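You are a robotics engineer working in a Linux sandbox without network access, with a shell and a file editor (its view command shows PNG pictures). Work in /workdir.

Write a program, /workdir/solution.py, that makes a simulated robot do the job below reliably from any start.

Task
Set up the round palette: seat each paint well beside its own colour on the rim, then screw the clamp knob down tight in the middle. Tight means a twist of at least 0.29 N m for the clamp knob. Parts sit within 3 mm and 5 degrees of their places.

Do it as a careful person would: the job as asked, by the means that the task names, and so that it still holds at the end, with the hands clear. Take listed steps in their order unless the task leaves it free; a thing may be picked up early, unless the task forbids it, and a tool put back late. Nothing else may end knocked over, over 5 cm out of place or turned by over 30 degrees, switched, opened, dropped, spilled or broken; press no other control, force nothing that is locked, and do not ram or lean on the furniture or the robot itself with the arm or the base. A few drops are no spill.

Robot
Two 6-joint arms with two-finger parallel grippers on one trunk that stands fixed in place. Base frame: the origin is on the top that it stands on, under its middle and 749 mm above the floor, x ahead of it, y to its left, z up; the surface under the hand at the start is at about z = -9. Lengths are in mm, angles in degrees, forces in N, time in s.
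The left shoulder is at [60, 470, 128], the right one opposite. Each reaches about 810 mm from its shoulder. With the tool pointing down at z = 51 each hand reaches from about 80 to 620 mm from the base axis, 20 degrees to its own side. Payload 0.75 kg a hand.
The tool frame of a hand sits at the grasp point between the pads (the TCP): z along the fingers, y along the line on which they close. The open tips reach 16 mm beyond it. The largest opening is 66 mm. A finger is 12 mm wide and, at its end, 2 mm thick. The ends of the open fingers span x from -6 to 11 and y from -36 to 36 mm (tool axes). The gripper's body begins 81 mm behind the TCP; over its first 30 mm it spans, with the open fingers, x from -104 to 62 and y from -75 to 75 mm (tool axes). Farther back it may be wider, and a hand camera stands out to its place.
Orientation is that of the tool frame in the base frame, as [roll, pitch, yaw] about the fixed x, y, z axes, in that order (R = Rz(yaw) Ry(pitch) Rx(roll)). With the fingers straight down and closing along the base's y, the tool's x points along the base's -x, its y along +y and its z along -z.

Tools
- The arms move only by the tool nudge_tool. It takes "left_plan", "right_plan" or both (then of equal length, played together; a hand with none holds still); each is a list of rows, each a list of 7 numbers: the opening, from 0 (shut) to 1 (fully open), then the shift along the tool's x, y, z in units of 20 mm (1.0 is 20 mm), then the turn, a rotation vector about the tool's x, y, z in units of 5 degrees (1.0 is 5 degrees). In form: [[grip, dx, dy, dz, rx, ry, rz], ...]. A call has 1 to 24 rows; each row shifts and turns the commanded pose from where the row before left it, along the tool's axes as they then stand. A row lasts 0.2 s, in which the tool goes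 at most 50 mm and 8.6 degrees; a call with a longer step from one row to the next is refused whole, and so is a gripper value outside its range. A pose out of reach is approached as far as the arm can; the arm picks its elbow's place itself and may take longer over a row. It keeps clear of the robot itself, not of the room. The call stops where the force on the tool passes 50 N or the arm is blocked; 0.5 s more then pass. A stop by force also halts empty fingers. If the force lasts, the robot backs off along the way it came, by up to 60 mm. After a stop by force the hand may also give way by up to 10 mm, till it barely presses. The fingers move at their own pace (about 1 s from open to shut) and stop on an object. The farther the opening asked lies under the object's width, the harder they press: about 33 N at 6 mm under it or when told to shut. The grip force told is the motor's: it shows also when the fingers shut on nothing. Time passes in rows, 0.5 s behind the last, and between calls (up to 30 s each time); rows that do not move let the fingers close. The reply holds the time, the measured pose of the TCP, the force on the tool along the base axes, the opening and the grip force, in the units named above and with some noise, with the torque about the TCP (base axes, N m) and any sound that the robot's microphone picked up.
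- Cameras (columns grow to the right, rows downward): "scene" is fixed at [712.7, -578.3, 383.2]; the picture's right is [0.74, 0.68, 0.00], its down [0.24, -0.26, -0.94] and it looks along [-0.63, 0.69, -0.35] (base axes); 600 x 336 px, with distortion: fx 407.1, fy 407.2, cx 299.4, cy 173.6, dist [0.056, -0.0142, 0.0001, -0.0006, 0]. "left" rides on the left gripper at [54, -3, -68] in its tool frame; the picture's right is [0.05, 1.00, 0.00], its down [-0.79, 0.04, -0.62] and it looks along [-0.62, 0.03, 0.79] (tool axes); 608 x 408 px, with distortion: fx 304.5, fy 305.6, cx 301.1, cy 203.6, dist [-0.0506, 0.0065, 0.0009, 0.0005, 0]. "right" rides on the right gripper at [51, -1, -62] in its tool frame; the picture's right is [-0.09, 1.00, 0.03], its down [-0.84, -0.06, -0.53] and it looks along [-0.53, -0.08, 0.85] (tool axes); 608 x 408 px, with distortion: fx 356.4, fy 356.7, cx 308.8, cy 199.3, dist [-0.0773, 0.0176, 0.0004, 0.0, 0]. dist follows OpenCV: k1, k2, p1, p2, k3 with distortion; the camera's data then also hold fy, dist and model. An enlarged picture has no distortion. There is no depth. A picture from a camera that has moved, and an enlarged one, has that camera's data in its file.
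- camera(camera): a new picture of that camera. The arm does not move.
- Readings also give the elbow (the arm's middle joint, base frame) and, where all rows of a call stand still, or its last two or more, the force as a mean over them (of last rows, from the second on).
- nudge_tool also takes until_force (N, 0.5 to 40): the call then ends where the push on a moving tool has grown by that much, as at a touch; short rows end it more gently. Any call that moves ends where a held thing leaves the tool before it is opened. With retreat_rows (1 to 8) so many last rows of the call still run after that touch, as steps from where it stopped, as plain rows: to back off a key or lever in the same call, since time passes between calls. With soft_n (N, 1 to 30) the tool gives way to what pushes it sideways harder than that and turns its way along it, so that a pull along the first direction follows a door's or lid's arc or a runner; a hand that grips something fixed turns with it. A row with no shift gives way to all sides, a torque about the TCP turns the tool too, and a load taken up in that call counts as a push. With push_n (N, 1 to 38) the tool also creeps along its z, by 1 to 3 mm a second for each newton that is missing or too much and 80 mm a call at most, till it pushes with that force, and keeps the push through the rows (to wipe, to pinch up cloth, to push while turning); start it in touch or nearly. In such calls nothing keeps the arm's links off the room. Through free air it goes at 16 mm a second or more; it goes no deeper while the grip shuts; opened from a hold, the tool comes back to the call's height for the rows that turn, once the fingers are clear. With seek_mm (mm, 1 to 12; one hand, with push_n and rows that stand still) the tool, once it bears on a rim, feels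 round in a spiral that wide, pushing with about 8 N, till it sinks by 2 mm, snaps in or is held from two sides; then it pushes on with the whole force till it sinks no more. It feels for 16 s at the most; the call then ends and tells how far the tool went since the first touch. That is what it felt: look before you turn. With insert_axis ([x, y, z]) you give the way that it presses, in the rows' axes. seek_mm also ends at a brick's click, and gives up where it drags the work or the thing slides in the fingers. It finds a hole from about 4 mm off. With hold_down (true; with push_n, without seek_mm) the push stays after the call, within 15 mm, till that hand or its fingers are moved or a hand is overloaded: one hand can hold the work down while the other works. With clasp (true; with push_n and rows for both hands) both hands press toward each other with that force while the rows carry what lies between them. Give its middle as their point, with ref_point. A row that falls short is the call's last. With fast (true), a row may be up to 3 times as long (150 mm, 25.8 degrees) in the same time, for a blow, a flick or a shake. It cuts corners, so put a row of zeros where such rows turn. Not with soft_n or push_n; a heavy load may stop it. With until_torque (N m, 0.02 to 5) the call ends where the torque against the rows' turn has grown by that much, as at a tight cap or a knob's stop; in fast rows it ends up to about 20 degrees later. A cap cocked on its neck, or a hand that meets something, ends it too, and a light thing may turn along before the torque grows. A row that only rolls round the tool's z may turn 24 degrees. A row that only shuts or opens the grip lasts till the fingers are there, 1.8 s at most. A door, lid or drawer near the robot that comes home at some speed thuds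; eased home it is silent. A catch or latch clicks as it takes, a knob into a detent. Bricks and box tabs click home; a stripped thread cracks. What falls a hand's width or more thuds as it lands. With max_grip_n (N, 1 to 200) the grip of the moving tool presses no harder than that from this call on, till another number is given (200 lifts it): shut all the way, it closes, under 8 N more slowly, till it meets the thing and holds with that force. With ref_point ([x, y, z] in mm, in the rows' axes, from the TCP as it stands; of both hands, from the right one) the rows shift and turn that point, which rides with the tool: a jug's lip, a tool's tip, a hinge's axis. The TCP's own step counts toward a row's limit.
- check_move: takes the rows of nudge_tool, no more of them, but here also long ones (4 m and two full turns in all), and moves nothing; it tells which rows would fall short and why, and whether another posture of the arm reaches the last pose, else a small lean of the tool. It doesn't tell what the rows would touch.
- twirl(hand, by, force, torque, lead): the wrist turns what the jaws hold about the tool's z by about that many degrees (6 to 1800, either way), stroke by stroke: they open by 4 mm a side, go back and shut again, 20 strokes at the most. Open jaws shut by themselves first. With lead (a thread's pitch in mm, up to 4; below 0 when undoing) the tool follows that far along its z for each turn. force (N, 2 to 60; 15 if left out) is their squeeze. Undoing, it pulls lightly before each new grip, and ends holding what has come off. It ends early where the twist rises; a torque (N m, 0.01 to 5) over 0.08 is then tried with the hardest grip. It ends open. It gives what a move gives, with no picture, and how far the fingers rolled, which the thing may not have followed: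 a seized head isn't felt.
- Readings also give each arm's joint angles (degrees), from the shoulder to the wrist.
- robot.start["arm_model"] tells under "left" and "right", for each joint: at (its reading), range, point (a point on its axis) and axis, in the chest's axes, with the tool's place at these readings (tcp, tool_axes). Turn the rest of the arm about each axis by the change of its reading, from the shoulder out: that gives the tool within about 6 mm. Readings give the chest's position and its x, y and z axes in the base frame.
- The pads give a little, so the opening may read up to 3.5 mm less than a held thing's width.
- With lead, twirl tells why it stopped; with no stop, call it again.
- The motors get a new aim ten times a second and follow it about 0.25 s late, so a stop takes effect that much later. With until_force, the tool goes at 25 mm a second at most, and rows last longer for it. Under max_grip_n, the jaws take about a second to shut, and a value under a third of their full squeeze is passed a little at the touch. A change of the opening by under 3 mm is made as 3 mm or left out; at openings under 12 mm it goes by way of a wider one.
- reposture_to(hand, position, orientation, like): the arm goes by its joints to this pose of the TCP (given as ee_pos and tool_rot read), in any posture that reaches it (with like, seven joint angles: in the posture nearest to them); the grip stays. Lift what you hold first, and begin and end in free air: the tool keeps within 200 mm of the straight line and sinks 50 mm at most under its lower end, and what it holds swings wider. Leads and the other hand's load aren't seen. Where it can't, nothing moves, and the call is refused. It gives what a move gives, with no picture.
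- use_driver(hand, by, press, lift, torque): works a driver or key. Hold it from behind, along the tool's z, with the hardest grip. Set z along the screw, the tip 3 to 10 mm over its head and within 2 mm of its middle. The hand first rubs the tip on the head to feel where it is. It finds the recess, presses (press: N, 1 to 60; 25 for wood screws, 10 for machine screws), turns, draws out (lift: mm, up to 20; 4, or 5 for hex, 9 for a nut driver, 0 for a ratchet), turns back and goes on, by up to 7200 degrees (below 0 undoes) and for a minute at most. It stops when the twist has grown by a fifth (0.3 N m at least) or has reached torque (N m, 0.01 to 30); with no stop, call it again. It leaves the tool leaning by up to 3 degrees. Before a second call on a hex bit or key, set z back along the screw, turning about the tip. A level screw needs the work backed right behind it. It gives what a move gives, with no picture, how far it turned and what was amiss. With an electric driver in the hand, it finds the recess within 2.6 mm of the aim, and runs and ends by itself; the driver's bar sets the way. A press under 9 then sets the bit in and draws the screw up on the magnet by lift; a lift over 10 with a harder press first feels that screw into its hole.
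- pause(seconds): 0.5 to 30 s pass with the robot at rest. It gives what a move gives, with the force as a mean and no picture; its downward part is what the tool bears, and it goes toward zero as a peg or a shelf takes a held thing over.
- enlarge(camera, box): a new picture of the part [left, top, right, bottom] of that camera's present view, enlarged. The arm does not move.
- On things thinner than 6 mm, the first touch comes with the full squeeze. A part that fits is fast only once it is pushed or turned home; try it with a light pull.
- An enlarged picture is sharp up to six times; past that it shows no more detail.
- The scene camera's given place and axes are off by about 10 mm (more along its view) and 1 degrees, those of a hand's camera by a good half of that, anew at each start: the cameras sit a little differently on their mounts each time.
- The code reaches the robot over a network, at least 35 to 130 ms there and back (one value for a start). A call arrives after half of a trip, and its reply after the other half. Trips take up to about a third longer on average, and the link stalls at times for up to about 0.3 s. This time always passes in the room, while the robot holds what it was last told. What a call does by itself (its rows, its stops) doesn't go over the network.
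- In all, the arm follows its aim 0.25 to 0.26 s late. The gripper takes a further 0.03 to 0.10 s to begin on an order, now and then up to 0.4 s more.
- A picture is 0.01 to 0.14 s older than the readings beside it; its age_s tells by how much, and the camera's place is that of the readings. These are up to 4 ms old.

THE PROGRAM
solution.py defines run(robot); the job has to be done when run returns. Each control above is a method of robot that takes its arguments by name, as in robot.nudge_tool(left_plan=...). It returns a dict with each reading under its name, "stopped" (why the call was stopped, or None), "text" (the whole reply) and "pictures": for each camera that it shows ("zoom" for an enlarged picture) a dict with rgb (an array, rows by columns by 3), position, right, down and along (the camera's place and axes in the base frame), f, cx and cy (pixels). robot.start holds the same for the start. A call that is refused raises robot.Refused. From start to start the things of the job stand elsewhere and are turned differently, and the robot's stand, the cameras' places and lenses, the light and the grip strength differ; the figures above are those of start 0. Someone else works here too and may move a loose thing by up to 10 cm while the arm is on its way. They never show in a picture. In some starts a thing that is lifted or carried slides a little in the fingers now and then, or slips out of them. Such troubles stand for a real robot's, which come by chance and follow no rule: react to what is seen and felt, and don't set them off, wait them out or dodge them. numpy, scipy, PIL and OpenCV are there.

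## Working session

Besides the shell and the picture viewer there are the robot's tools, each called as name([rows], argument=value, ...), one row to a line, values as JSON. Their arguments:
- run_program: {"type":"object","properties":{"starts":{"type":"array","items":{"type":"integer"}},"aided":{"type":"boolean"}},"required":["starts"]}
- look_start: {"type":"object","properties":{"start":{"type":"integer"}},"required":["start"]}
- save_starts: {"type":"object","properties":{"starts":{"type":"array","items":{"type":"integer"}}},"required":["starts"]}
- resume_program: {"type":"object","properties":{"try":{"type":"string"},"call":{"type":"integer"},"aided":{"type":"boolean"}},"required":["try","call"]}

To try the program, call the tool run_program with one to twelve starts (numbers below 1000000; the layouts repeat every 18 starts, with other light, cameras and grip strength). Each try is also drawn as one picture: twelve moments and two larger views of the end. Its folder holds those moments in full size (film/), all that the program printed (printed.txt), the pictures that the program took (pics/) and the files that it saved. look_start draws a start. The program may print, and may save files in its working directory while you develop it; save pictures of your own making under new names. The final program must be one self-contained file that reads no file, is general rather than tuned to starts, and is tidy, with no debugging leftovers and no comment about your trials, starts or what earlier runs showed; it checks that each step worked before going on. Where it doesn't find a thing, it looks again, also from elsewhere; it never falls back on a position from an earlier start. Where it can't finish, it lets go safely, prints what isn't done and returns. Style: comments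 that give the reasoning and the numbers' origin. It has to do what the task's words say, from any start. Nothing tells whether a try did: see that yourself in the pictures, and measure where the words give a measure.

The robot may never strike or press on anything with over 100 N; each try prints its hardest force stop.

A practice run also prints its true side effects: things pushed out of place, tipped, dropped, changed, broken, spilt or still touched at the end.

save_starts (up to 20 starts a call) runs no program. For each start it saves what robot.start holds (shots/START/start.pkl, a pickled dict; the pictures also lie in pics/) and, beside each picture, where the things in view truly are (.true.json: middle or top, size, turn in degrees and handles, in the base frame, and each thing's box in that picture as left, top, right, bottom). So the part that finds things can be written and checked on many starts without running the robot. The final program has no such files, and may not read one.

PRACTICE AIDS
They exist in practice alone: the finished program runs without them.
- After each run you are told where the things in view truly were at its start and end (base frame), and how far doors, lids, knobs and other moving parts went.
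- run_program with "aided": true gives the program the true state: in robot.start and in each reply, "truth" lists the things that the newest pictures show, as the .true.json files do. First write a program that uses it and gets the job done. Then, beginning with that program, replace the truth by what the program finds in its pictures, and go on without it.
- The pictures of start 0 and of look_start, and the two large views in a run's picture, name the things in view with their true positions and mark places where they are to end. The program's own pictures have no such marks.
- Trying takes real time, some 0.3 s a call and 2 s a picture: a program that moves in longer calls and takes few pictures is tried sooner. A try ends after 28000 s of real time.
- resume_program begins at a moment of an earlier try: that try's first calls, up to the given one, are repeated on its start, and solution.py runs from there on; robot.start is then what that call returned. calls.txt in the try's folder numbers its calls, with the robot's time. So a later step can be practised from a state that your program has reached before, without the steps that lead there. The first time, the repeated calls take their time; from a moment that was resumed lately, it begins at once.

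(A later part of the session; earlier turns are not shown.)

run_program(starts=[0], aided=true)

```text
start 0: the program ran to its end; ended at 12 s after 20 calls; force stops 0; side effects: none; picture: runs/003_start0/film.png
truly, at the start (base frame, mm): round palette middle [266.0, 30.0, 15.0], turned -66.0 degrees; scarlet paint well middle [229.0, -157.0, 8.0], turned -90.0 degrees; gamboge paint well middle [318.0, -206.0, 8.0], turned 156.0 degrees; lemon yellow paint well middle [501.0, -93.0, 2.0], turned -92.0 degrees; phthalo blue paint well middle [206.0, 241.0, 8.0], turned 118.0 degrees; ultramarine paint well middle [260.0, 355.0, 8.0], turned 80.0 degrees; permanent rose paint well middle [353.0, 254.0, 8.0], turned 9.0 degrees; clamp knob middle [224.0, -239.0, 9.0], turned 128.0 degrees; knob tray middle [307.0, -181.0, -2.0], turned -78.0 degrees; well tray middle [266.0, 299.0, -2.0], turned -77.0 degrees
truly, at the end (base frame, mm): round palette middle [266.0, 30.0, 15.0], turned -66.0 degrees; scarlet paint well middle [229.0, -157.0, 8.0], turned -90.0 degrees; gamboge paint well middle [318.0, -206.0, 8.0], turned 156.0 degrees; lemon yellow paint well middle [501.0, -93.0, 2.0], turned -92.0 degrees; phthalo blue paint well middle [206.0, 241.0, 8.0], turned 118.0 degrees; ultramarine paint well middle [260.0, 355.0, 8.0], turned 80.0 degrees; permanent rose paint well middle [353.0, 254.0, 8.0], turned 9.0 degrees; clamp knob middle [224.0, -239.0, 9.0], turned 128.0 degrees; knob tray middle [307.0, -181.0, -2.0], turned -78.0 degrees; well tray middle [266.0, 299.0, -2.0], turned -77.0 degrees
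, 129.3] [179.8, 0.4, -179.7] [1.8, 4.2, 2.7] None [] 1.4
time_s: 1.4
left_ee_pos: [266.6, 233.9, 326.6]
left_tool_rot: [179.1, -0.8, 179.9]
left_ft_force: [0.9, -0.6, 0.9]
left_wrist_torque: [0.04, -0.01, 0.01]
left_finger_gap: 65.9
left_grasp_force: 0.1
left_joint angles: [48.8, -5.0, 0.0, 76.7, 0.0, 109.5, 48.7]
left_elbow: [81.7, 445.1, 431.9]
right_ee_pos: [267.3, 31.3, 129.3]
right_tool_rot: [179.8, 0.4, -179.7]
right_ft_force: [1.8, 4.2, 2.7]
right_wrist_torque: [-0.07, -0.03, 0.12]
right_finger_gap: 65.9
right_grasp_force: 0.1
right_joint angles: [67.6, 40.9, 0.0, 46.5, -0.2, 92.2, 67.2]
right_elbow: [151.9, -246.9, 316.0]
right joints allow a turn about the tool's z of: [100.0, -240.0]
chest position: [0.1, -0.1, 128.1]
chest axes: [[1.0, 0.0, 0.0], [0.0, 1.0, 0.0], [0.0, 0.0, 1.0]]
dict_keys(['stopped', 'text', 'time_s', 'left_ee_pos', 'left_tool_rot', 'left_ft_force', 'left_wrist_torque', 'left_finger_gap', 'left_grasp_force', 'left_joint angles', 'left_elbow', 'right_ee_pos', 'right_tool_rot', 'right_ft_force', 'right_wrist_torque', 'right_finger_gap', 'right_grasp_force', 'right_joint angles', 'right_elbow', "right joints allow a turn about the tool's z of", 'chest position', 'chest axes', 'truth', 'pictures'])
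[267.4, 31.4, 129.3] [179.8, 0.4, -179.7] 2.1
[267.4, 31.4, 129.3] [179.8, 0.4, -179.7] 2.9
[267.4, 31.4, 129.3] [179.8, 0.4, -179.7] 3.6
taken dict_keys(['stopped', 'text', 'taken', 'truth', 'pictures'])
cmd right [296.  30. 125.] [180. -25. 180.] got [286.9, 27.8, 123.7] [-180.0, -18.6, -180.0] [-3.6, -6.0, -0.5] None [] 5.1
2.02 times; it has an f, cx and cy of its own {'position': array([257.8,  26.5, 198.9]), 'right': array([ 0.0774,  0.9952, -0.0606]), 'down': array([ 0.9697, -0.061 ,  0.2363]), 'along': array([ 0.2315, -0.077 , -0.9698]), 'f': 720.8, 'cx': 322.1, 'cy': 203.3, 'age_s': 0.13, 'rgb': (410, 608, 3)}
{'position': array([257.8,  26.5, 198.9]), 'right': array([ 0.0773,  0.9952, -0.0606]), 'down': array([ 0.9697, -0.061 ,  0.2362]), 'along': array([ 0.2315, -0.077 , -0.9698]), 'f': 332.2, 'cx': 309.0, 'cy': 200.4, 'age_s': 0.123, 'rgb': (410, 608, 3)}
cmd right [ 224. -239.   59.] [180.   0. 180.] got [221.8, -234.6, 57.2] [179.6, -0.5, 179.8] [1.4, 5.3, -1.2] None [] 7.6
cmd right [ 318. -206.   58.] [180.   0. 180.] got [313.9, -211.3, 58.3] [179.8, 0.0, 179.9] [-4.7, -3.9, -0.5] None [] 9.0
cmd right [ 318. -206.  128.] [180.   0. 180.] got [318.3, -206.6, 121.3] [-179.4, -0.7, -179.9] [-0.8, -0.1, -3.6] None [] 10.6
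```

```bash
cd /workdir/runs/003_start0; ls . pics film; cat calls.txt; head -c 3500 printed.txt
```

```text
.:
calls.txt
film
film.png
pics
printed.txt
solution.py

film:
00_0s.png
01_0s.png
02_5s.png
03_5s.png
04_5s.png
05_5s.png
06_11s.png
07_11s.png
08_11s.png
09_11s.png
10_12s.png
11_12s.png

pics:
000_left.json
000_left.png
000_right.json
000_right.png
000_scene.json
000_scene.png
005_right.json
005_right.png
008_right.json
008_right.png
009_zoom.json
009_zoom.png
010_zoom.json
010_zoom.png
012_right.json
012_right.png
013_zoom.json
013_zoom.png
015_right.json
015_right.png
016_zoom.json
016_zoom.png
017_zoom.json
017_zoom.png
021_right.json
021_right.png
022_zoom.json
022_zoom.png
1 1.4 s nudge_tool
2 2.1 s nudge_tool
3 2.9 s nudge_tool
4 3.6 s nudge_tool
5 3.7 s camera
6 5.1 s nudge_tool
7 5.2 s camera
8 5.2 s enlarge
9 5.3 s enlarge
10 7.6 s nudge_tool
11 7.7 s camera
12 7.8 s enlarge
13 9.0 s nudge_tool
14 9.0 s camera
15 9.1 s enlarge
16 9.1 s enlarge
17 10.6 s nudge_tool
18 12.2 s pause
19 12.2 s camera
20 12.3 s enlarge
[{"name": "round palette", "centre": [266.0, 30.0, 15.0], "size": [187.0, 187.0, 47.0], "yaw": -66.0, "tilt": 0, "foot_top_z": [-9.0, 39.0]}, {"name": "scarlet paint well", "centre": [229.0, -157.0, 8.0], "size": [64.0, 49.0, 22.0], "yaw": -90.0, "tilt": 0, "foot_top_z": [-3.0, 19.0]}, {"name": "gamboge paint well", "centre": [318.0, -206.0, 8.0], "size": [64.0, 49.0, 22.0], "yaw": 156.0, "tilt": 0, "foot_top_z": [-3.0, 19.0]}, {"name": "lemon yellow paint well", "centre": [501.0, -93.0, 2.0], "size": [64.0, 49.0, 22.0], "yaw": -92.0, "tilt": 0, "foot_top_z": [-9.0, 13.0]}, {"name": "phthalo blue paint well", "centre": [206.0, 241.0, 8.0], "size": [64.0, 49.0, 22.0], "yaw": 118.0, "tilt": 0, "foot_top_z": [-3.0, 19.0]}, {"name": "ultramarine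 paint well", "centre": [260.0, 355.0, 8.0], "size": [64.0, 49.0, 22.0], "yaw": 80.0, "tilt": 0, "foot_top_z": [-3.0, 19.0]}, {"name": "permanent rose paint well", "centre": [353.0, 254.0, 8.0], "size": [64.0, 49.0, 22.0], "yaw": 9.0, "tilt": 0, "foot_top_z": [-3.0, 19.0]}, {"name": "clamp knob", "centre": [224.0, -239.0, 9.0], "size": [51.0, 51.0, 23.0], "yaw": 128.0, "tilt": 0, "foot_top_z": [-3.0, 20.0]}, {"name": "knob tray", "centre": [307.0, -181.0, -2.0], "size": [192.0, 249.0, 12.0], "yaw": -78.0, "tilt": 0, "foot_top_z": [-9.0, 4.0]}, {"name": "well tray", "centre": [266.0, 299.0, -2.0], "size": [192.0, 249.0, 12.0], "yaw": -77.0, "tilt": 0, "foot_top_z": [-9.0, 4.0]}]
cmd right [266.  30. 125.] [180.   0. 180.] got [267.3, 31.3, 129.3] [179.8, 0.4, -179.7] [1.8, 4.2, 2.7] None [] 1.4
time_s: 1.4
left_ee_pos: [266.6, 233.9, 326.6]
left_tool_rot: [179.1, -0.8, 179.9]
left_ft_force: [0.9, -0.6, 0.9]
left_wrist_torque: [0.04, -0.01, 0.01]
left_finger_gap: 65.9
left_grasp_force: 0.1
left_joint angles: [48.8, -5.0, 0.0, 76.7, 0.0, 109.5, 48.7]
left_elbow: [81.7, 445.1, 431.9]
right_ee_pos: [267.3, 31.3, 129.3]
right_tool_rot: [179.8, 0.4, -179.7]
right_ft_force: [1.8, 4.2, 2.7]
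right_wrist_torque: [-0.07, -0.03, 0.12]
right_finger_gap: 65.9
right_grasp_force: 0.1
right_joint angles: [67.6, 40.9, 0.0, 46.5, -0.2, 92.2, 67.2]
right_elbow: [151.9, -246.9, 316.0]
right joints allow a turn about the tool's z of: [100.0, -240.0]
chest position: [0.1, -0.1, 128.1]
chest axes: [[1.0, 0.0, 0.0], [0.0, 1.0, 0.0], [0.0, 0.0, 1.0]]
dict_keys(['stopped', 'text', 'time_s', 'left_ee_pos', 'left_tool_rot', 'left_ft_force', 'left_wrist_torque', 'left_finger_gap', 'left_grasp_force', 'left_joint angles', 'left_elbow', 'right_ee_pos', 'right_tool_rot', 'right_ft_force', 'right_wrist_torque', 'right_finger_gap', 'right_grasp_force', 'right_joint angles', 'right_elbow', "right joints allow a turn about the tool's z of", 'chest position', 'chest axes', 'truth', 'pictures'])
[267.4, 31.4, 129.3] [179.8, 0.4, -179.7] 2.1
[267.4, 31.4, 129.3] [179.8, 0.4, -179.7] 2.9
[267.4, 31.4, 129.3] [179.8, 0.4, -179.7] 3.6
taken dict_keys(['stopped', 'text', 'taken', 'truth', 'pictures'])
cmd right [296.  30. 125.] [180. -25. 180.] got [286.9, 27.8, 123.7] [-180.0, -18.6, -180.0] [-3.6, -6.0, -0.5] None [] 5.1
2.02 times; it has an f, cx and cy of its own {'position': array([257.8,  26.5, 198.9]), 'right': array([ 0.0774,  0.9952, -0.0606]), 'down': array([ 0.9697, -0.061 ,  0.2363]), 'along': array([ 0.2315, -0.077 , -0.9698]), 'f': 720.8, 'cx': 322.1, 'cy': 203.3, 'age_s': 0.13, 'rgb': (410, 608, 3)}
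{'position': array([257.8,  26.5, 198.9]), 'right': array([ 0.0773,  0.9952, -0.0606]), 'down': array([ 0.9697, -0.061 ,  0.2362]),
```

View /workdir/runs/003_start0/film.png

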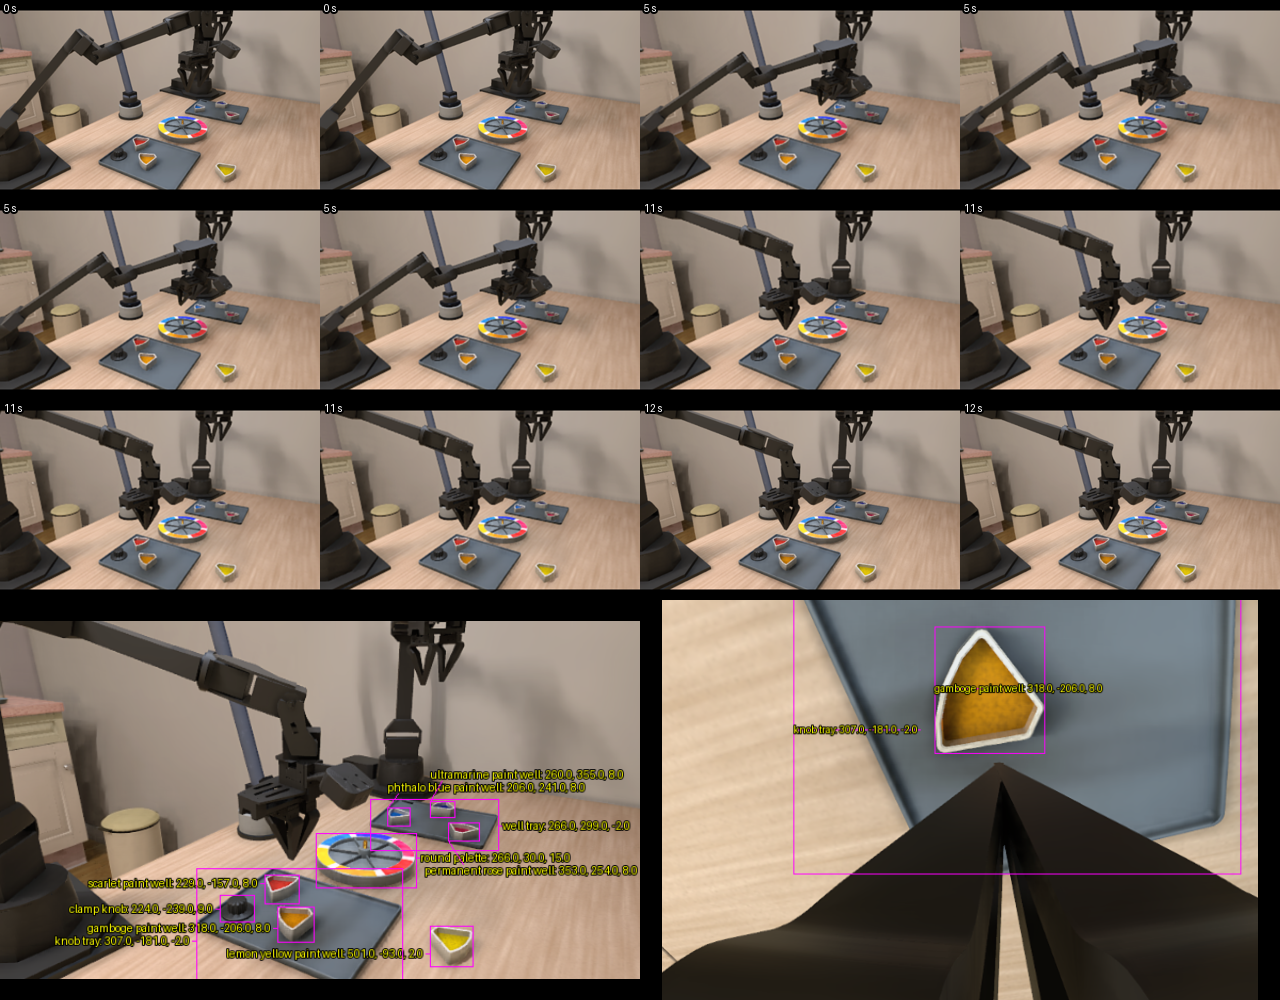

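```bash
cd /workdir; cat > mont.py <<'E'
import sys,cv2,numpy as np
def mont(files,out,cols=3,w=608,h=410):
    ims=[]
    for f in files:
        im=cv2.imread(f) if isinstance(f,str) else f
        s=min(w/im.shape[1],h/im.shape[0]); im=cv2.resize(im,None,fx=s,fy=s,interpolation=cv2.INTER_AREA if s<1 else cv2.INTER_CUBIC)[:h,:w]
        c=np.zeros((h,w,3),np.uint8); c[:im.shape[0],:im.shape[1]]=im
        if isinstance(f,str): cv2.putText(c,f.split('/')[-1][:-4],(3,14),0,0.45,(0,255,0),1)
        ims.append(c)
    while len(ims)%cols: ims.append(np.zeros((h,w,3),np.uint8))
    cv2.imwrite(out,np.vstack([np.hstack(ims[i:i+cols]) for i in range(0,len(ims),cols)]))
if __name__=='__main__':
    cols=int(sys.argv[2]); w=int(sys.argv[3])
    mont(sys.argv[4:],sys.argv[1],cols,w,int(w*410/608))
E
cd runs/003_start0/pics; python3 /workdir/mont.py /workdir/pics/m.png 3 608 005_right.png 008_right.png 009_zoom.png 012_right.png 013_zoom.png 015_right.png 016_zoom.png 017_zoom.png 022_zoom.png
```

```text
(no output)
```

View /workdir/pics/m.png

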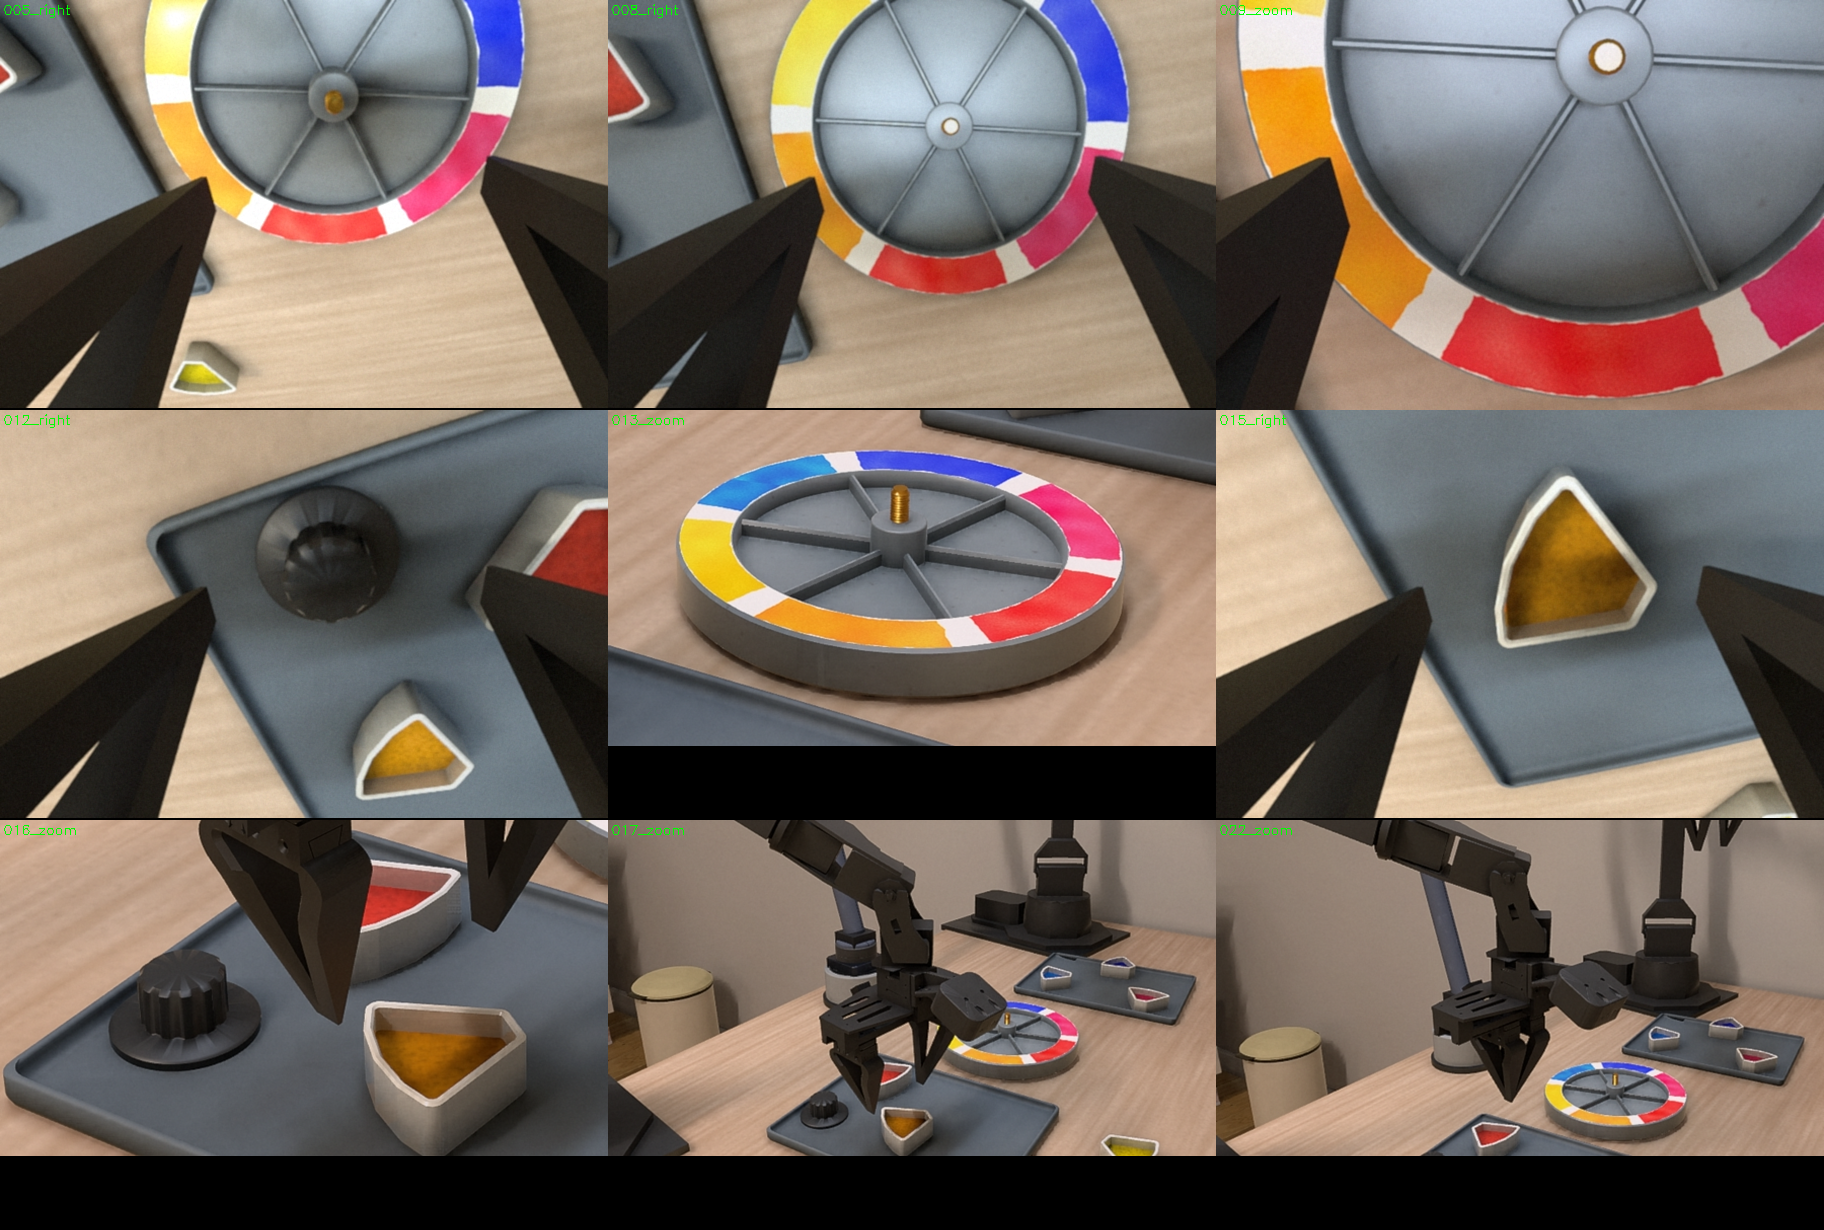

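```bash
cd /workdir; cat > solution.py <<'E'
import numpy as np, pickle, json
from scipy.spatial.transform import Rotation as Rot
def R_of(rpy): return Rot.from_euler('xyz',rpy,degrees=True).as_matrix()
def run(robot):
    st=robot.start
    h='right'
    p=np.array(st[h+'_ee_pos']);R=R_of(st[h+'_tool_rot'])
    log=[]
    def step(d,rv=(0,0,0),n=1,**kw):
        nonlocal p,R
        rows=[]
        for i in range(n):
            dd=R.T@(np.array(d,float)/n)
            rows.append([1.0,*map(float,dd/20),*map(float,np.array(rv)/n/5)])
            p=p+R@dd;R=R@Rot.from_rotvec(np.array(rv)/n,degrees=True).as_matrix()
        r=robot.nudge_tool(right_plan=rows,**kw)
        e=np.array(r[h+'_ee_pos'])-p
        er=Rot.from_matrix(R_of(r[h+'_tool_rot'])@R.T).as_rotvec(degrees=True)
        print(d,rv,'pos',r[h+'_ee_pos'],'err',e.round(1),er.round(1),'q',r[h+'_joint angles'],'F',r[h+'_ft_force'],r['stopped'] or '',r['time_s'])
        log.append((p.copy(),R.copy(),{k:v for k,v in r.items() if k!='pictures'}))
        return r
    step((0,0,0))
    step((-80,0,-100),n=4)
    for ax in range(3):
        for s in (1,-1):
            for i in range(5):
                d=[0,0,0];d[ax]=3*s
                step(d)
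    for i in range(3): step((0,0,-0.5))
    for s in (1,1,1,-1,-1,-1): step((0,0,0),(0,0,s))
    r=step((0,0,0),(0,25,0),n=4);print(r['text'])
    r=step((0,0,0),(0,-25,0),n=4)
    print(robot.check_move(right_plan=[[1,0,0,0,0,0,30]]))
    print(robot.check_move(right_plan=[[1,0,0,0,0,0,3]]))
    pickle.dump(log,open('log.pkl','wb'))
E
```

```text
(no output)
```

run_program(starts=[0])

```text
start 0: the program ran to its end; ended at 35 s after 45 calls; force stops 0; side effects: none; picture: runs/004_start0/film.png
truly, at the start (base frame, mm): round palette middle [266.0, 30.0, 15.0], turned -66.0 degrees; scarlet paint well middle [229.0, -157.0, 8.0], turned -90.0 degrees; gamboge paint well middle [318.0, -206.0, 8.0], turned 156.0 degrees; lemon yellow paint well middle [501.0, -93.0, 2.0], turned -92.0 degrees; phthalo blue paint well middle [206.0, 241.0, 8.0], turned 118.0 degrees; ultramarine paint well middle [260.0, 355.0, 8.0], turned 80.0 degrees; permanent rose paint well middle [353.0, 254.0, 8.0], turned 9.0 degrees; clamp knob middle [224.0, -239.0, 9.0], turned 128.0 degrees; knob tray middle [307.0, -181.0, -2.0], turned -78.0 degrees; well tray middle [266.0, 299.0, -2.0], turned -77.0 degrees
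truly, at the end (base frame, mm): round palette middle [266.0, 30.0, 15.0], turned -66.0 degrees; scarlet paint well middle [229.0, -157.0, 8.0], turned -90.0 degrees; gamboge paint well middle [318.0, -206.0, 8.0], turned 156.0 degrees; lemon yellow paint well middle [501.0, -93.0, 2.0], turned -92.0 degrees; phthalo blue paint well middle [206.0, 241.0, 8.0], turned 118.0 degrees; ultramarine paint well middle [260.0, 355.0, 8.0], turned 80.0 degrees; permanent rose paint well middle [353.0, 254.0, 8.0], turned 9.0 degrees; clamp knob middle [224.0, -239.0, 9.0], turned 128.0 degrees; knob tray middle [307.0, -181.0, -2.0], turned -78.0 degrees; well tray middle [266.0, 299.0, -2.0], turned -77.0 degrees
0.3, 64.1] F [1.7, 5.4, 1.5]  27.4
(0, 0, 0) (0, 0, 1) pos [268.9, -26.7, 103.7] err [-0.9  1.9  1.6] [ 0.2 -0.3  0.5] q [64.7, 29.5, 0.0, 71.4, 0.2, 80.3, 64.5] F [0.3, 0.8, 0.7]  28.2
(0, 0, 0) (0, 0, 1) pos [268.8, -26.9, 103.7] err [-1.   1.7  1.6] [ 0.1 -0.3  0.6] q [64.7, 29.5, 0.0, 71.4, 0.2, 80.4, 65.4] F [0.9, 1.2, 0.9]  29.0
(0, 0, 0) (0, 0, 1) pos [268.8, -27.0, 101.8] err [-1.   1.6 -0.3] [ 0.2 -0.2  0.6] q [64.7, 29.5, 0.0, 71.7, 0.2, 80.0, 66.4] F [3.6, 7.0, 1.5]  29.7
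(0, 0, 0) (0, 0, -1) pos [268.2, -28.3, 101.8] err [-1.6  0.3 -0.3] [-0.2 -0.2  0. ] q [64.7, 29.5, 0.0, 71.7, 0.2, 80.3, 66.1] F [-1.2, -0.4, -1.7]  30.5
(0, 0, 0) (0, 0, -1) pos [268.2, -28.3, 101.8] err [-1.6  0.3 -0.3] [-0.1 -0.2 -0.1] q [64.7, 29.5, 0.0, 71.7, 0.1, 80.3, 65.2] F [-1.0, 0.1, -0.7]  31.2
(0, 0, 0) (0, 0, -1) pos [268.3, -28.3, 101.8] err [-1.5  0.3 -0.3] [-0.1 -0.2 -0.3] q [64.7, 29.5, 0.0, 71.7, 0.1, 80.3, 64.3] F [-1.2, -2.2, 0.4]  32.0
(0, 0, 0) (0, 25, 0) pos [269.4, -29.6, 104.0] err [-0.4 -1.   1.9] [ 0.  -0.6 -0.2] q [56.5, 39.2, 0.0, 58.1, 20.4, 97.8, 56.4] F [-6.8, -9.6, -1.9]  33.4
time_s: 33.4
left_ee_pos: [266.6, 233.9, 326.6]
left_tool_rot: [179.1, -0.8, 179.9]
left_ft_force: [0.5, -1.0, 1.0]
left_wrist_torque: [-0.03, -0.01, -0.01]
left_finger_gap: 65.9
left_grasp_force: 0.0
left_joint angles: [48.8, -5.0, 0.0, 76.7, 0.0, 109.5, 48.7]
left_elbow: [81.7, 445.1, 431.9]
right_ee_pos: [269.4, -29.6, 104.0]
right_tool_rot: [-178.7, -25.3, 179.9]
right_ft_force: [-6.8, -9.6, -1.9]
right_wrist_torque: [-0.04, -0.06, -0.1]
right_finger_gap: 65.9
right_grasp_force: 0.1
right_joint angles: [56.5, 39.2, 0.0, 58.1, 20.4, 97.8, 56.4]
right_elbow: [190.0, -272.9, 322.9]
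right joints allow a turn about the tool's z of: [110.0, -230.0]
chest position: [0.1, -0.1, 128.1]
chest axes: [[1.0, 0.0, 0.0], [0.0, 1.0, 0.0], [0.0, 0.0, 1.0]]
(0, 0, 0) (0, -25, 0) pos [270.8, -27.9, 97.1] err [ 1.   0.7 -5. ] [-0.4  0.3  0.2] q [64.4, 30.3, 0.0, 71.3, 0.4, 80.3, 63.4] F [5.8, 10.9, 1.0]  34.7
{'stopped': None, 'text': 'right hand would fall short: row 1 (row 1: joint 6 at its end (1 is at the shoulder); short by 1.0 mm and 38.0 degrees; another posture of the arm reaches the last pose)', 'right hand would fall short': 'row 1 (row 1: joint 6 at its end (1 is at the shoulder); short by 1.0 mm and 38.0 degrees; another posture of the arm reaches the last pose)', 'pictures': {}}
{'stopped': None, 'text': 'every row is in reach', 'every row is in reach': '', 'pictures': {}}
```

```bash
cd /workdir; cat $(ls -d runs/* | tail -1)/printed.txt | grep -v '^left_\|^chest'
```

```text
(0, 0, 0) (0, 0, 0) pos [349.8, -28.3, 203.6] err [0.  0.3 0. ] [0. 0. 0.] q [56.7, 43.8, 0.0, 26.7, 0.1, 110.9, 56.1] F [-1.6, -2.4, -2.0]  0.8
(-80, 0, -100) (0, 0, 0) pos [271.9, -29.3, 97.7] err [ 2.1 -0.7 -5.9] [-0.5  0.1  0.2] q [64.3, 30.2, 0.0, 71.4, 0.2, 80.5, 63.4] F [5.8, 10.3, 0.3]  2.2
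[3, 0, 0] (0, 0, 0) pos [271.8, -29.7, 97.1] err [-1.  -1.1 -6.5] [-0.6  0.1  0.1] q [64.3, 30.1, 0.0, 71.6, 0.2, 80.3, 63.4] F [1.0, 0.1, -2.8]  3.0
[3, 0, 0] (0, 0, 0) pos [272.1, -30.0, 97.8] err [-3.7 -1.4 -5.8] [-0.6  0.1  0.1] q [64.2, 30.1, 0.0, 71.5, 0.2, 80.5, 63.4] F [-2.3, -3.5, -3.3]  3.8
[3, 0, 0] (0, 0, 0) pos [276.4, -30.3, 100.1] err [-2.4 -1.7 -3.5] [-0.4 -0.  -0.1] q [63.7, 30.1, 0.0, 71.1, 0.2, 80.7, 63.1] F [-3.1, -5.2, -3.1]  4.5
[3, 0, 0] (0, 0, 0) pos [279.4, -30.0, 103.1] err [-2.4 -1.4 -0.5] [ 0.  -0.1 -0.1] q [63.4, 30.1, 0.0, 70.5, 0.2, 80.9, 62.8] F [-4.6, -8.3, -1.3]  5.3
[3, 0, 0] (0, 0, 0) pos [281.9, -29.8, 104.9] err [-2.9 -1.2  1.3] [ 0.1 -0.2 -0.1] q [63.2, 30.1, 0.0, 70.1, 0.2, 81.1, 62.6] F [-4.9, -8.3, -1.8]  6.0
[-3, 0, 0] (0, 0, 0) pos [282.1, -29.3, 104.7] err [ 0.3 -0.7  1.1] [ 0.1 -0.2 -0.1] q [63.2, 30.2, 0.0, 69.9, 0.2, 81.2, 62.6] F [-1.7, -1.8, 0.0]  6.8
[-3, 0, 0] (0, 0, 0) pos [282.3, -29.2, 104.7] err [ 3.5 -0.6  1.1] [ 0.2 -0.3 -0.1] q [63.2, 30.2, 0.0, 69.9, 0.2, 81.1, 62.6] F [2.3, 4.6, 1.2]  7.6
[-3, 0, 0] (0, 0, 0) pos [279.9, -29.1, 103.0] err [ 4.1 -0.5 -0.6] [ 0.1 -0.2 -0. ] q [63.4, 30.3, 0.0, 70.2, 0.2, 80.9, 62.8] F [3.8, 6.3, 1.7]  8.3
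[-3, 0, 0] (0, 0, 0) pos [277.1, -29.1, 100.5] err [ 4.3 -0.5 -3.1] [-0.2 -0.1  0. ] q [63.7, 30.3, 0.0, 70.7, 0.2, 80.7, 63.0] F [5.0, 8.6, 0.2]  9.1
[-3, 0, 0] (0, 0, 0) pos [273.4, -29.5, 98.4] err [ 3.6 -0.9 -5.2] [-0.4  0.1  0. ] q [64.1, 30.1, 0.0, 71.4, 0.2, 80.4, 63.4] F [5.4, 10.3, 0.9]  9.8
[0, 3, 0] (0, 0, 0) pos [271.6, -28.9, 99.0] err [ 1.8 -3.3 -4.6] [-0.6  0.1  0. ] q [64.3, 30.1, 0.0, 71.2, 0.2, 80.7, 63.6] F [-0.8, -4.8, -3.5]  10.6
[0, 3, 0] (0, 0, 0) pos [272.3, -25.9, 104.5] err [ 2.5 -3.3  0.9] [-0.1 -0.2  0. ] q [64.4, 30.1, 0.0, 70.2, 0.2, 81.2, 63.7] F [-3.3, -8.6, -1.8]  11.4
[0, 3, 0] (0, 0, 0) pos [271.8, -23.2, 105.5] err [ 2.  -3.6  1.9] [ 0.1 -0.2 -0. ] q [64.6, 30.4, 0.0, 69.4, 0.2, 81.5, 63.9] F [-4.0, -10.0, -2.0]  12.1
[0, 3, 0] (0, 0, 0) pos [271.7, -19.8, 106.0] err [ 1.9 -3.2  2.4] [ 0.1 -0.3 -0. ] q [64.8, 31.1, 0.0, 68.3, 0.2, 82.0, 64.1] F [-4.2, -9.7, -1.3]  12.9
[0, 3, 0] (0, 0, 0) pos [272.0, -16.9, 106.0] err [ 2.2 -3.3  2.4] [ 0.1 -0.3 -0. ] q [64.9, 31.7, 0.0, 67.2, 0.2, 82.4, 64.2] F [-4.4, -9.7, -1.2]  13.6
[0, -3, 0] (0, 0, 0) pos [272.3, -16.4, 106.0] err [2.5 0.2 2.4] [ 0.3 -0.3 -0. ] q [64.9, 31.7, 0.0, 67.2, 0.2, 82.2, 64.2] F [1.3, 1.0, 1.2]  14.4
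[0, -3, 0] (0, 0, 0) pos [271.2, -18.2, 101.7] err [ 1.4  1.4 -1.9] [-0.1 -0.2  0. ] q [64.9, 31.7, 0.0, 68.0, 0.2, 81.8, 64.2] F [4.3, 7.2, 1.0]  15.2
[0, -3, 0] (0, 0, 0) pos [269.7, -21.5, 97.9] err [-0.1  1.1 -5.7] [-0.6  0.1  0. ] q [64.9, 31.4, 0.0, 69.2, 0.2, 81.4, 64.2] F [5.2, 11.7, 0.2]  15.9
[0, -3, 0] (0, 0, 0) pos [268.4, -24.1, 97.6] err [-1.4  1.5 -6. ] [-0.5  0.1  0. ] q [64.9, 30.8, 0.0, 70.3, 0.2, 80.9, 64.2] F [4.5, 10.9, 0.3]  16.7
[0, -3, 0] (0, 0, 0) pos [268.2, -26.5, 97.9] err [-1.6  2.1 -5.7] [-0.5 -0.  -0.1] q [64.8, 30.2, 0.0, 71.2, 0.2, 80.5, 64.2] F [4.5, 11.0, -0.2]  17.4
[0, 0, 3] (0, 0, 0) pos [268.1, -27.9, 98.5] err [-1.7  0.7 -8.1] [-0.7  0.2 -0.1] q [64.7, 30.1, 0.0, 71.3, 0.2, 80.8, 64.1] F [1.9, 5.1, -2.4]  18.2
[0, 0, 3] (0, 0, 0) pos [267.4, -29.4, 100.0] err [-2.4 -0.8 -9.6] [-1.   0.3 -0.1] q [64.8, 30.0, 0.0, 71.3, 0.2, 81.3, 64.1] F [-0.1, 3.0, -4.1]  19.0
[0, 0, 3] (0, 0, 0) pos [267.2, -29.6, 101.9] err [ -2.6  -1.  -10.7] [-1.2  0.4 -0.1] q [64.8, 30.0, 0.0, 70.9, 0.2, 81.8, 64.1] F [0.2, 0.5, -4.4]  19.7
[0, 0, 3] (0, 0, 0) pos [267.0, -29.9, 105.7] err [-2.8 -1.3 -9.9] [-1.1  0.4 -0.1] q [64.8, 29.7, 0.0, 70.7, 0.2, 82.3, 64.1] F [-1.0, -0.1, -3.8]  20.5
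[0, 0, 3] (0, 0, 0) pos [267.2, -30.3, 109.0] err [-2.6 -1.7 -9.6] [-1.1  0.3 -0.1] q [64.7, 29.5, 0.0, 70.3, 0.2, 82.8, 64.1] F [-0.2, 1.0, -3.7]  21.4
[0, 0, -3] (0, 0, 0) pos [267.9, -28.5, 110.1] err [-1.9  0.1 -5.5] [-0.7  0.1 -0.1] q [64.7, 29.5, 0.0, 70.1, 0.2, 82.5, 64.1] F [1.2, 6.4, -1.1]  22.1
[0, 0, -3] (0, 0, 0) pos [268.9, -27.0, 110.0] err [-0.9  1.6 -2.6] [-0.2 -0.1 -0.1] q [64.7, 29.5, 0.0, 70.1, 0.2, 82.0, 64.1] F [3.6, 8.6, 0.9]  22.9
[0, 0, -3] (0, 0, 0) pos [268.7, -26.9, 107.8] err [-1.1  1.7 -1.8] [-0.1 -0.1 -0.1] q [64.7, 29.5, 0.0, 70.5, 0.2, 81.5, 64.1] F [3.4, 8.7, 0.5]  23.6
[0, 0, -3] (0, 0, 0) pos [268.4, -27.4, 105.2] err [-1.4  1.2 -1.4] [-0.1 -0.2 -0.1] q [64.7, 29.5, 0.0, 71.0, 0.2, 80.9, 64.1] F [3.5, 7.4, 1.4]  24.4
[0, 0, -3] (0, 0, 0) pos [269.0, -26.6, 104.7] err [-0.8  2.   1.1] [ 0.2 -0.3 -0.1] q [64.7, 29.5, 0.0, 71.1, 0.2, 80.6, 64.1] F [1.3, 6.0, 2.1]  25.1
(0, 0, -0.5) (0, 0, 0) pos [269.0, -26.6, 104.2] err [-0.8  2.   1.1] [ 0.2 -0.3 -0.1] q [64.7, 29.5, 0.0, 71.2, 0.2, 80.4, 64.1] F [1.6, 5.4, 1.3]  25.9
(0, 0, -0.5) (0, 0, 0) pos [269.0, -26.6, 104.2] err [-0.8  2.   1.6] [ 0.2 -0.3 -0.1] q [64.7, 29.5, 0.0, 71.2, 0.2, 80.4, 64.1] F [2.0, 5.8, 0.9]  26.7
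(0, 0, -0.5) (0, 0, 0) pos [269.0, -26.5, 103.7] err [-0.8  2.1  1.6] [ 0.3 -0.3 -0.1] q [64.7, 29.5, 0.0, 71.3, 0.2, 80.3, 64.1] F [1.7, 5.4, 1.5]  27.4
(0, 0, 0) (0, 0, 1) pos [268.9, -26.7, 103.7] err [-0.9  1.9  1.6] [ 0.2 -0.3  0.5] q [64.7, 29.5, 0.0, 71.4, 0.2, 80.3, 64.5] F [0.3, 0.8, 0.7]  28.2
(0, 0, 0) (0, 0, 1) pos [268.8, -26.9, 103.7] err [-1.   1.7  1.6] [ 0.1 -0.3  0.6] q [64.7, 29.5, 0.0, 71.4, 0.2, 80.4, 65.4] F [0.9, 1.2, 0.9]  29.0
(0, 0, 0) (0, 0, 1) pos [268.8, -27.0, 101.8] err [-1.   1.6 -0.3] [ 0.2 -0.2  0.6] q [64.7, 29.5, 0.0, 71.7, 0.2, 80.0, 66.4] F [3.6, 7.0, 1.5]  29.7
(0, 0, 0) (0, 0, -1) pos [268.2, -28.3, 101.8] err [-1.6  0.3 -0.3] [-0.2 -0.2  0. ] q [64.7, 29.5, 0.0, 71.7, 0.2, 80.3, 66.1] F [-1.2, -0.4, -1.7]  30.5
(0, 0, 0) (0, 0, -1) pos [268.2, -28.3, 101.8] err [-1.6  0.3 -0.3] [-0.1 -0.2 -0.1] q [64.7, 29.5, 0.0, 71.7, 0.1, 80.3, 65.2] F [-1.0, 0.1, -0.7]  31.2
(0, 0, 0) (0, 0, -1) pos [268.3, -28.3, 101.8] err [-1.5  0.3 -0.3] [-0.1 -0.2 -0.3] q [64.7, 29.5, 0.0, 71.7, 0.1, 80.3, 64.3] F [-1.2, -2.2, 0.4]  32.0
(0, 0, 0) (0, 25, 0) pos [269.4, -29.6, 104.0] err [-0.4 -1.   1.9] [ 0.  -0.6 -0.2] q [56.5, 39.2, 0.0, 58.1, 20.4, 97.8, 56.4] F [-6.8, -9.6, -1.9]  33.4
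time_s: 33.4
right_ee_pos: [269.4, -29.6, 104.0]
right_tool_rot: [-178.7, -25.3, 179.9]
right_ft_force: [-6.8, -9.6, -1.9]
right_wrist_torque: [-0.04, -0.06, -0.1]
right_finger_gap: 65.9
right_grasp_force: 0.1
right_joint angles: [56.5, 39.2, 0.0, 58.1, 20.4, 97.8, 56.4]
right_elbow: [190.0, -272.9, 322.9]
right joints allow a turn about the tool's z of: [110.0, -230.0]
(0, 0, 0) (0, -25, 0) pos [270.8, -27.9, 97.1] err [ 1.   0.7 -5. ] [-0.4  0.3  0.2] q [64.4, 30.3, 0.0, 71.3, 0.4, 80.3, 63.4] F [5.8, 10.9, 1.0]  34.7
{'stopped': None, 'text': 'right hand would fall short: row 1 (row 1: joint 6 at its end (1 is at the shoulder); short by 1.0 mm and 38.0 degrees; another posture of the arm reaches the last pose)', 'right hand would fall short': 'row 1 (row 1: joint 6 at its end (1 is at the shoulder); short by 1.0 mm and 38.0 degrees; another posture of the arm reaches the last pose)', 'pictures': {}}
{'stopped': None, 'text': 'every row is in reach', 'every row is in reach': '', 'pictures': {}}
```

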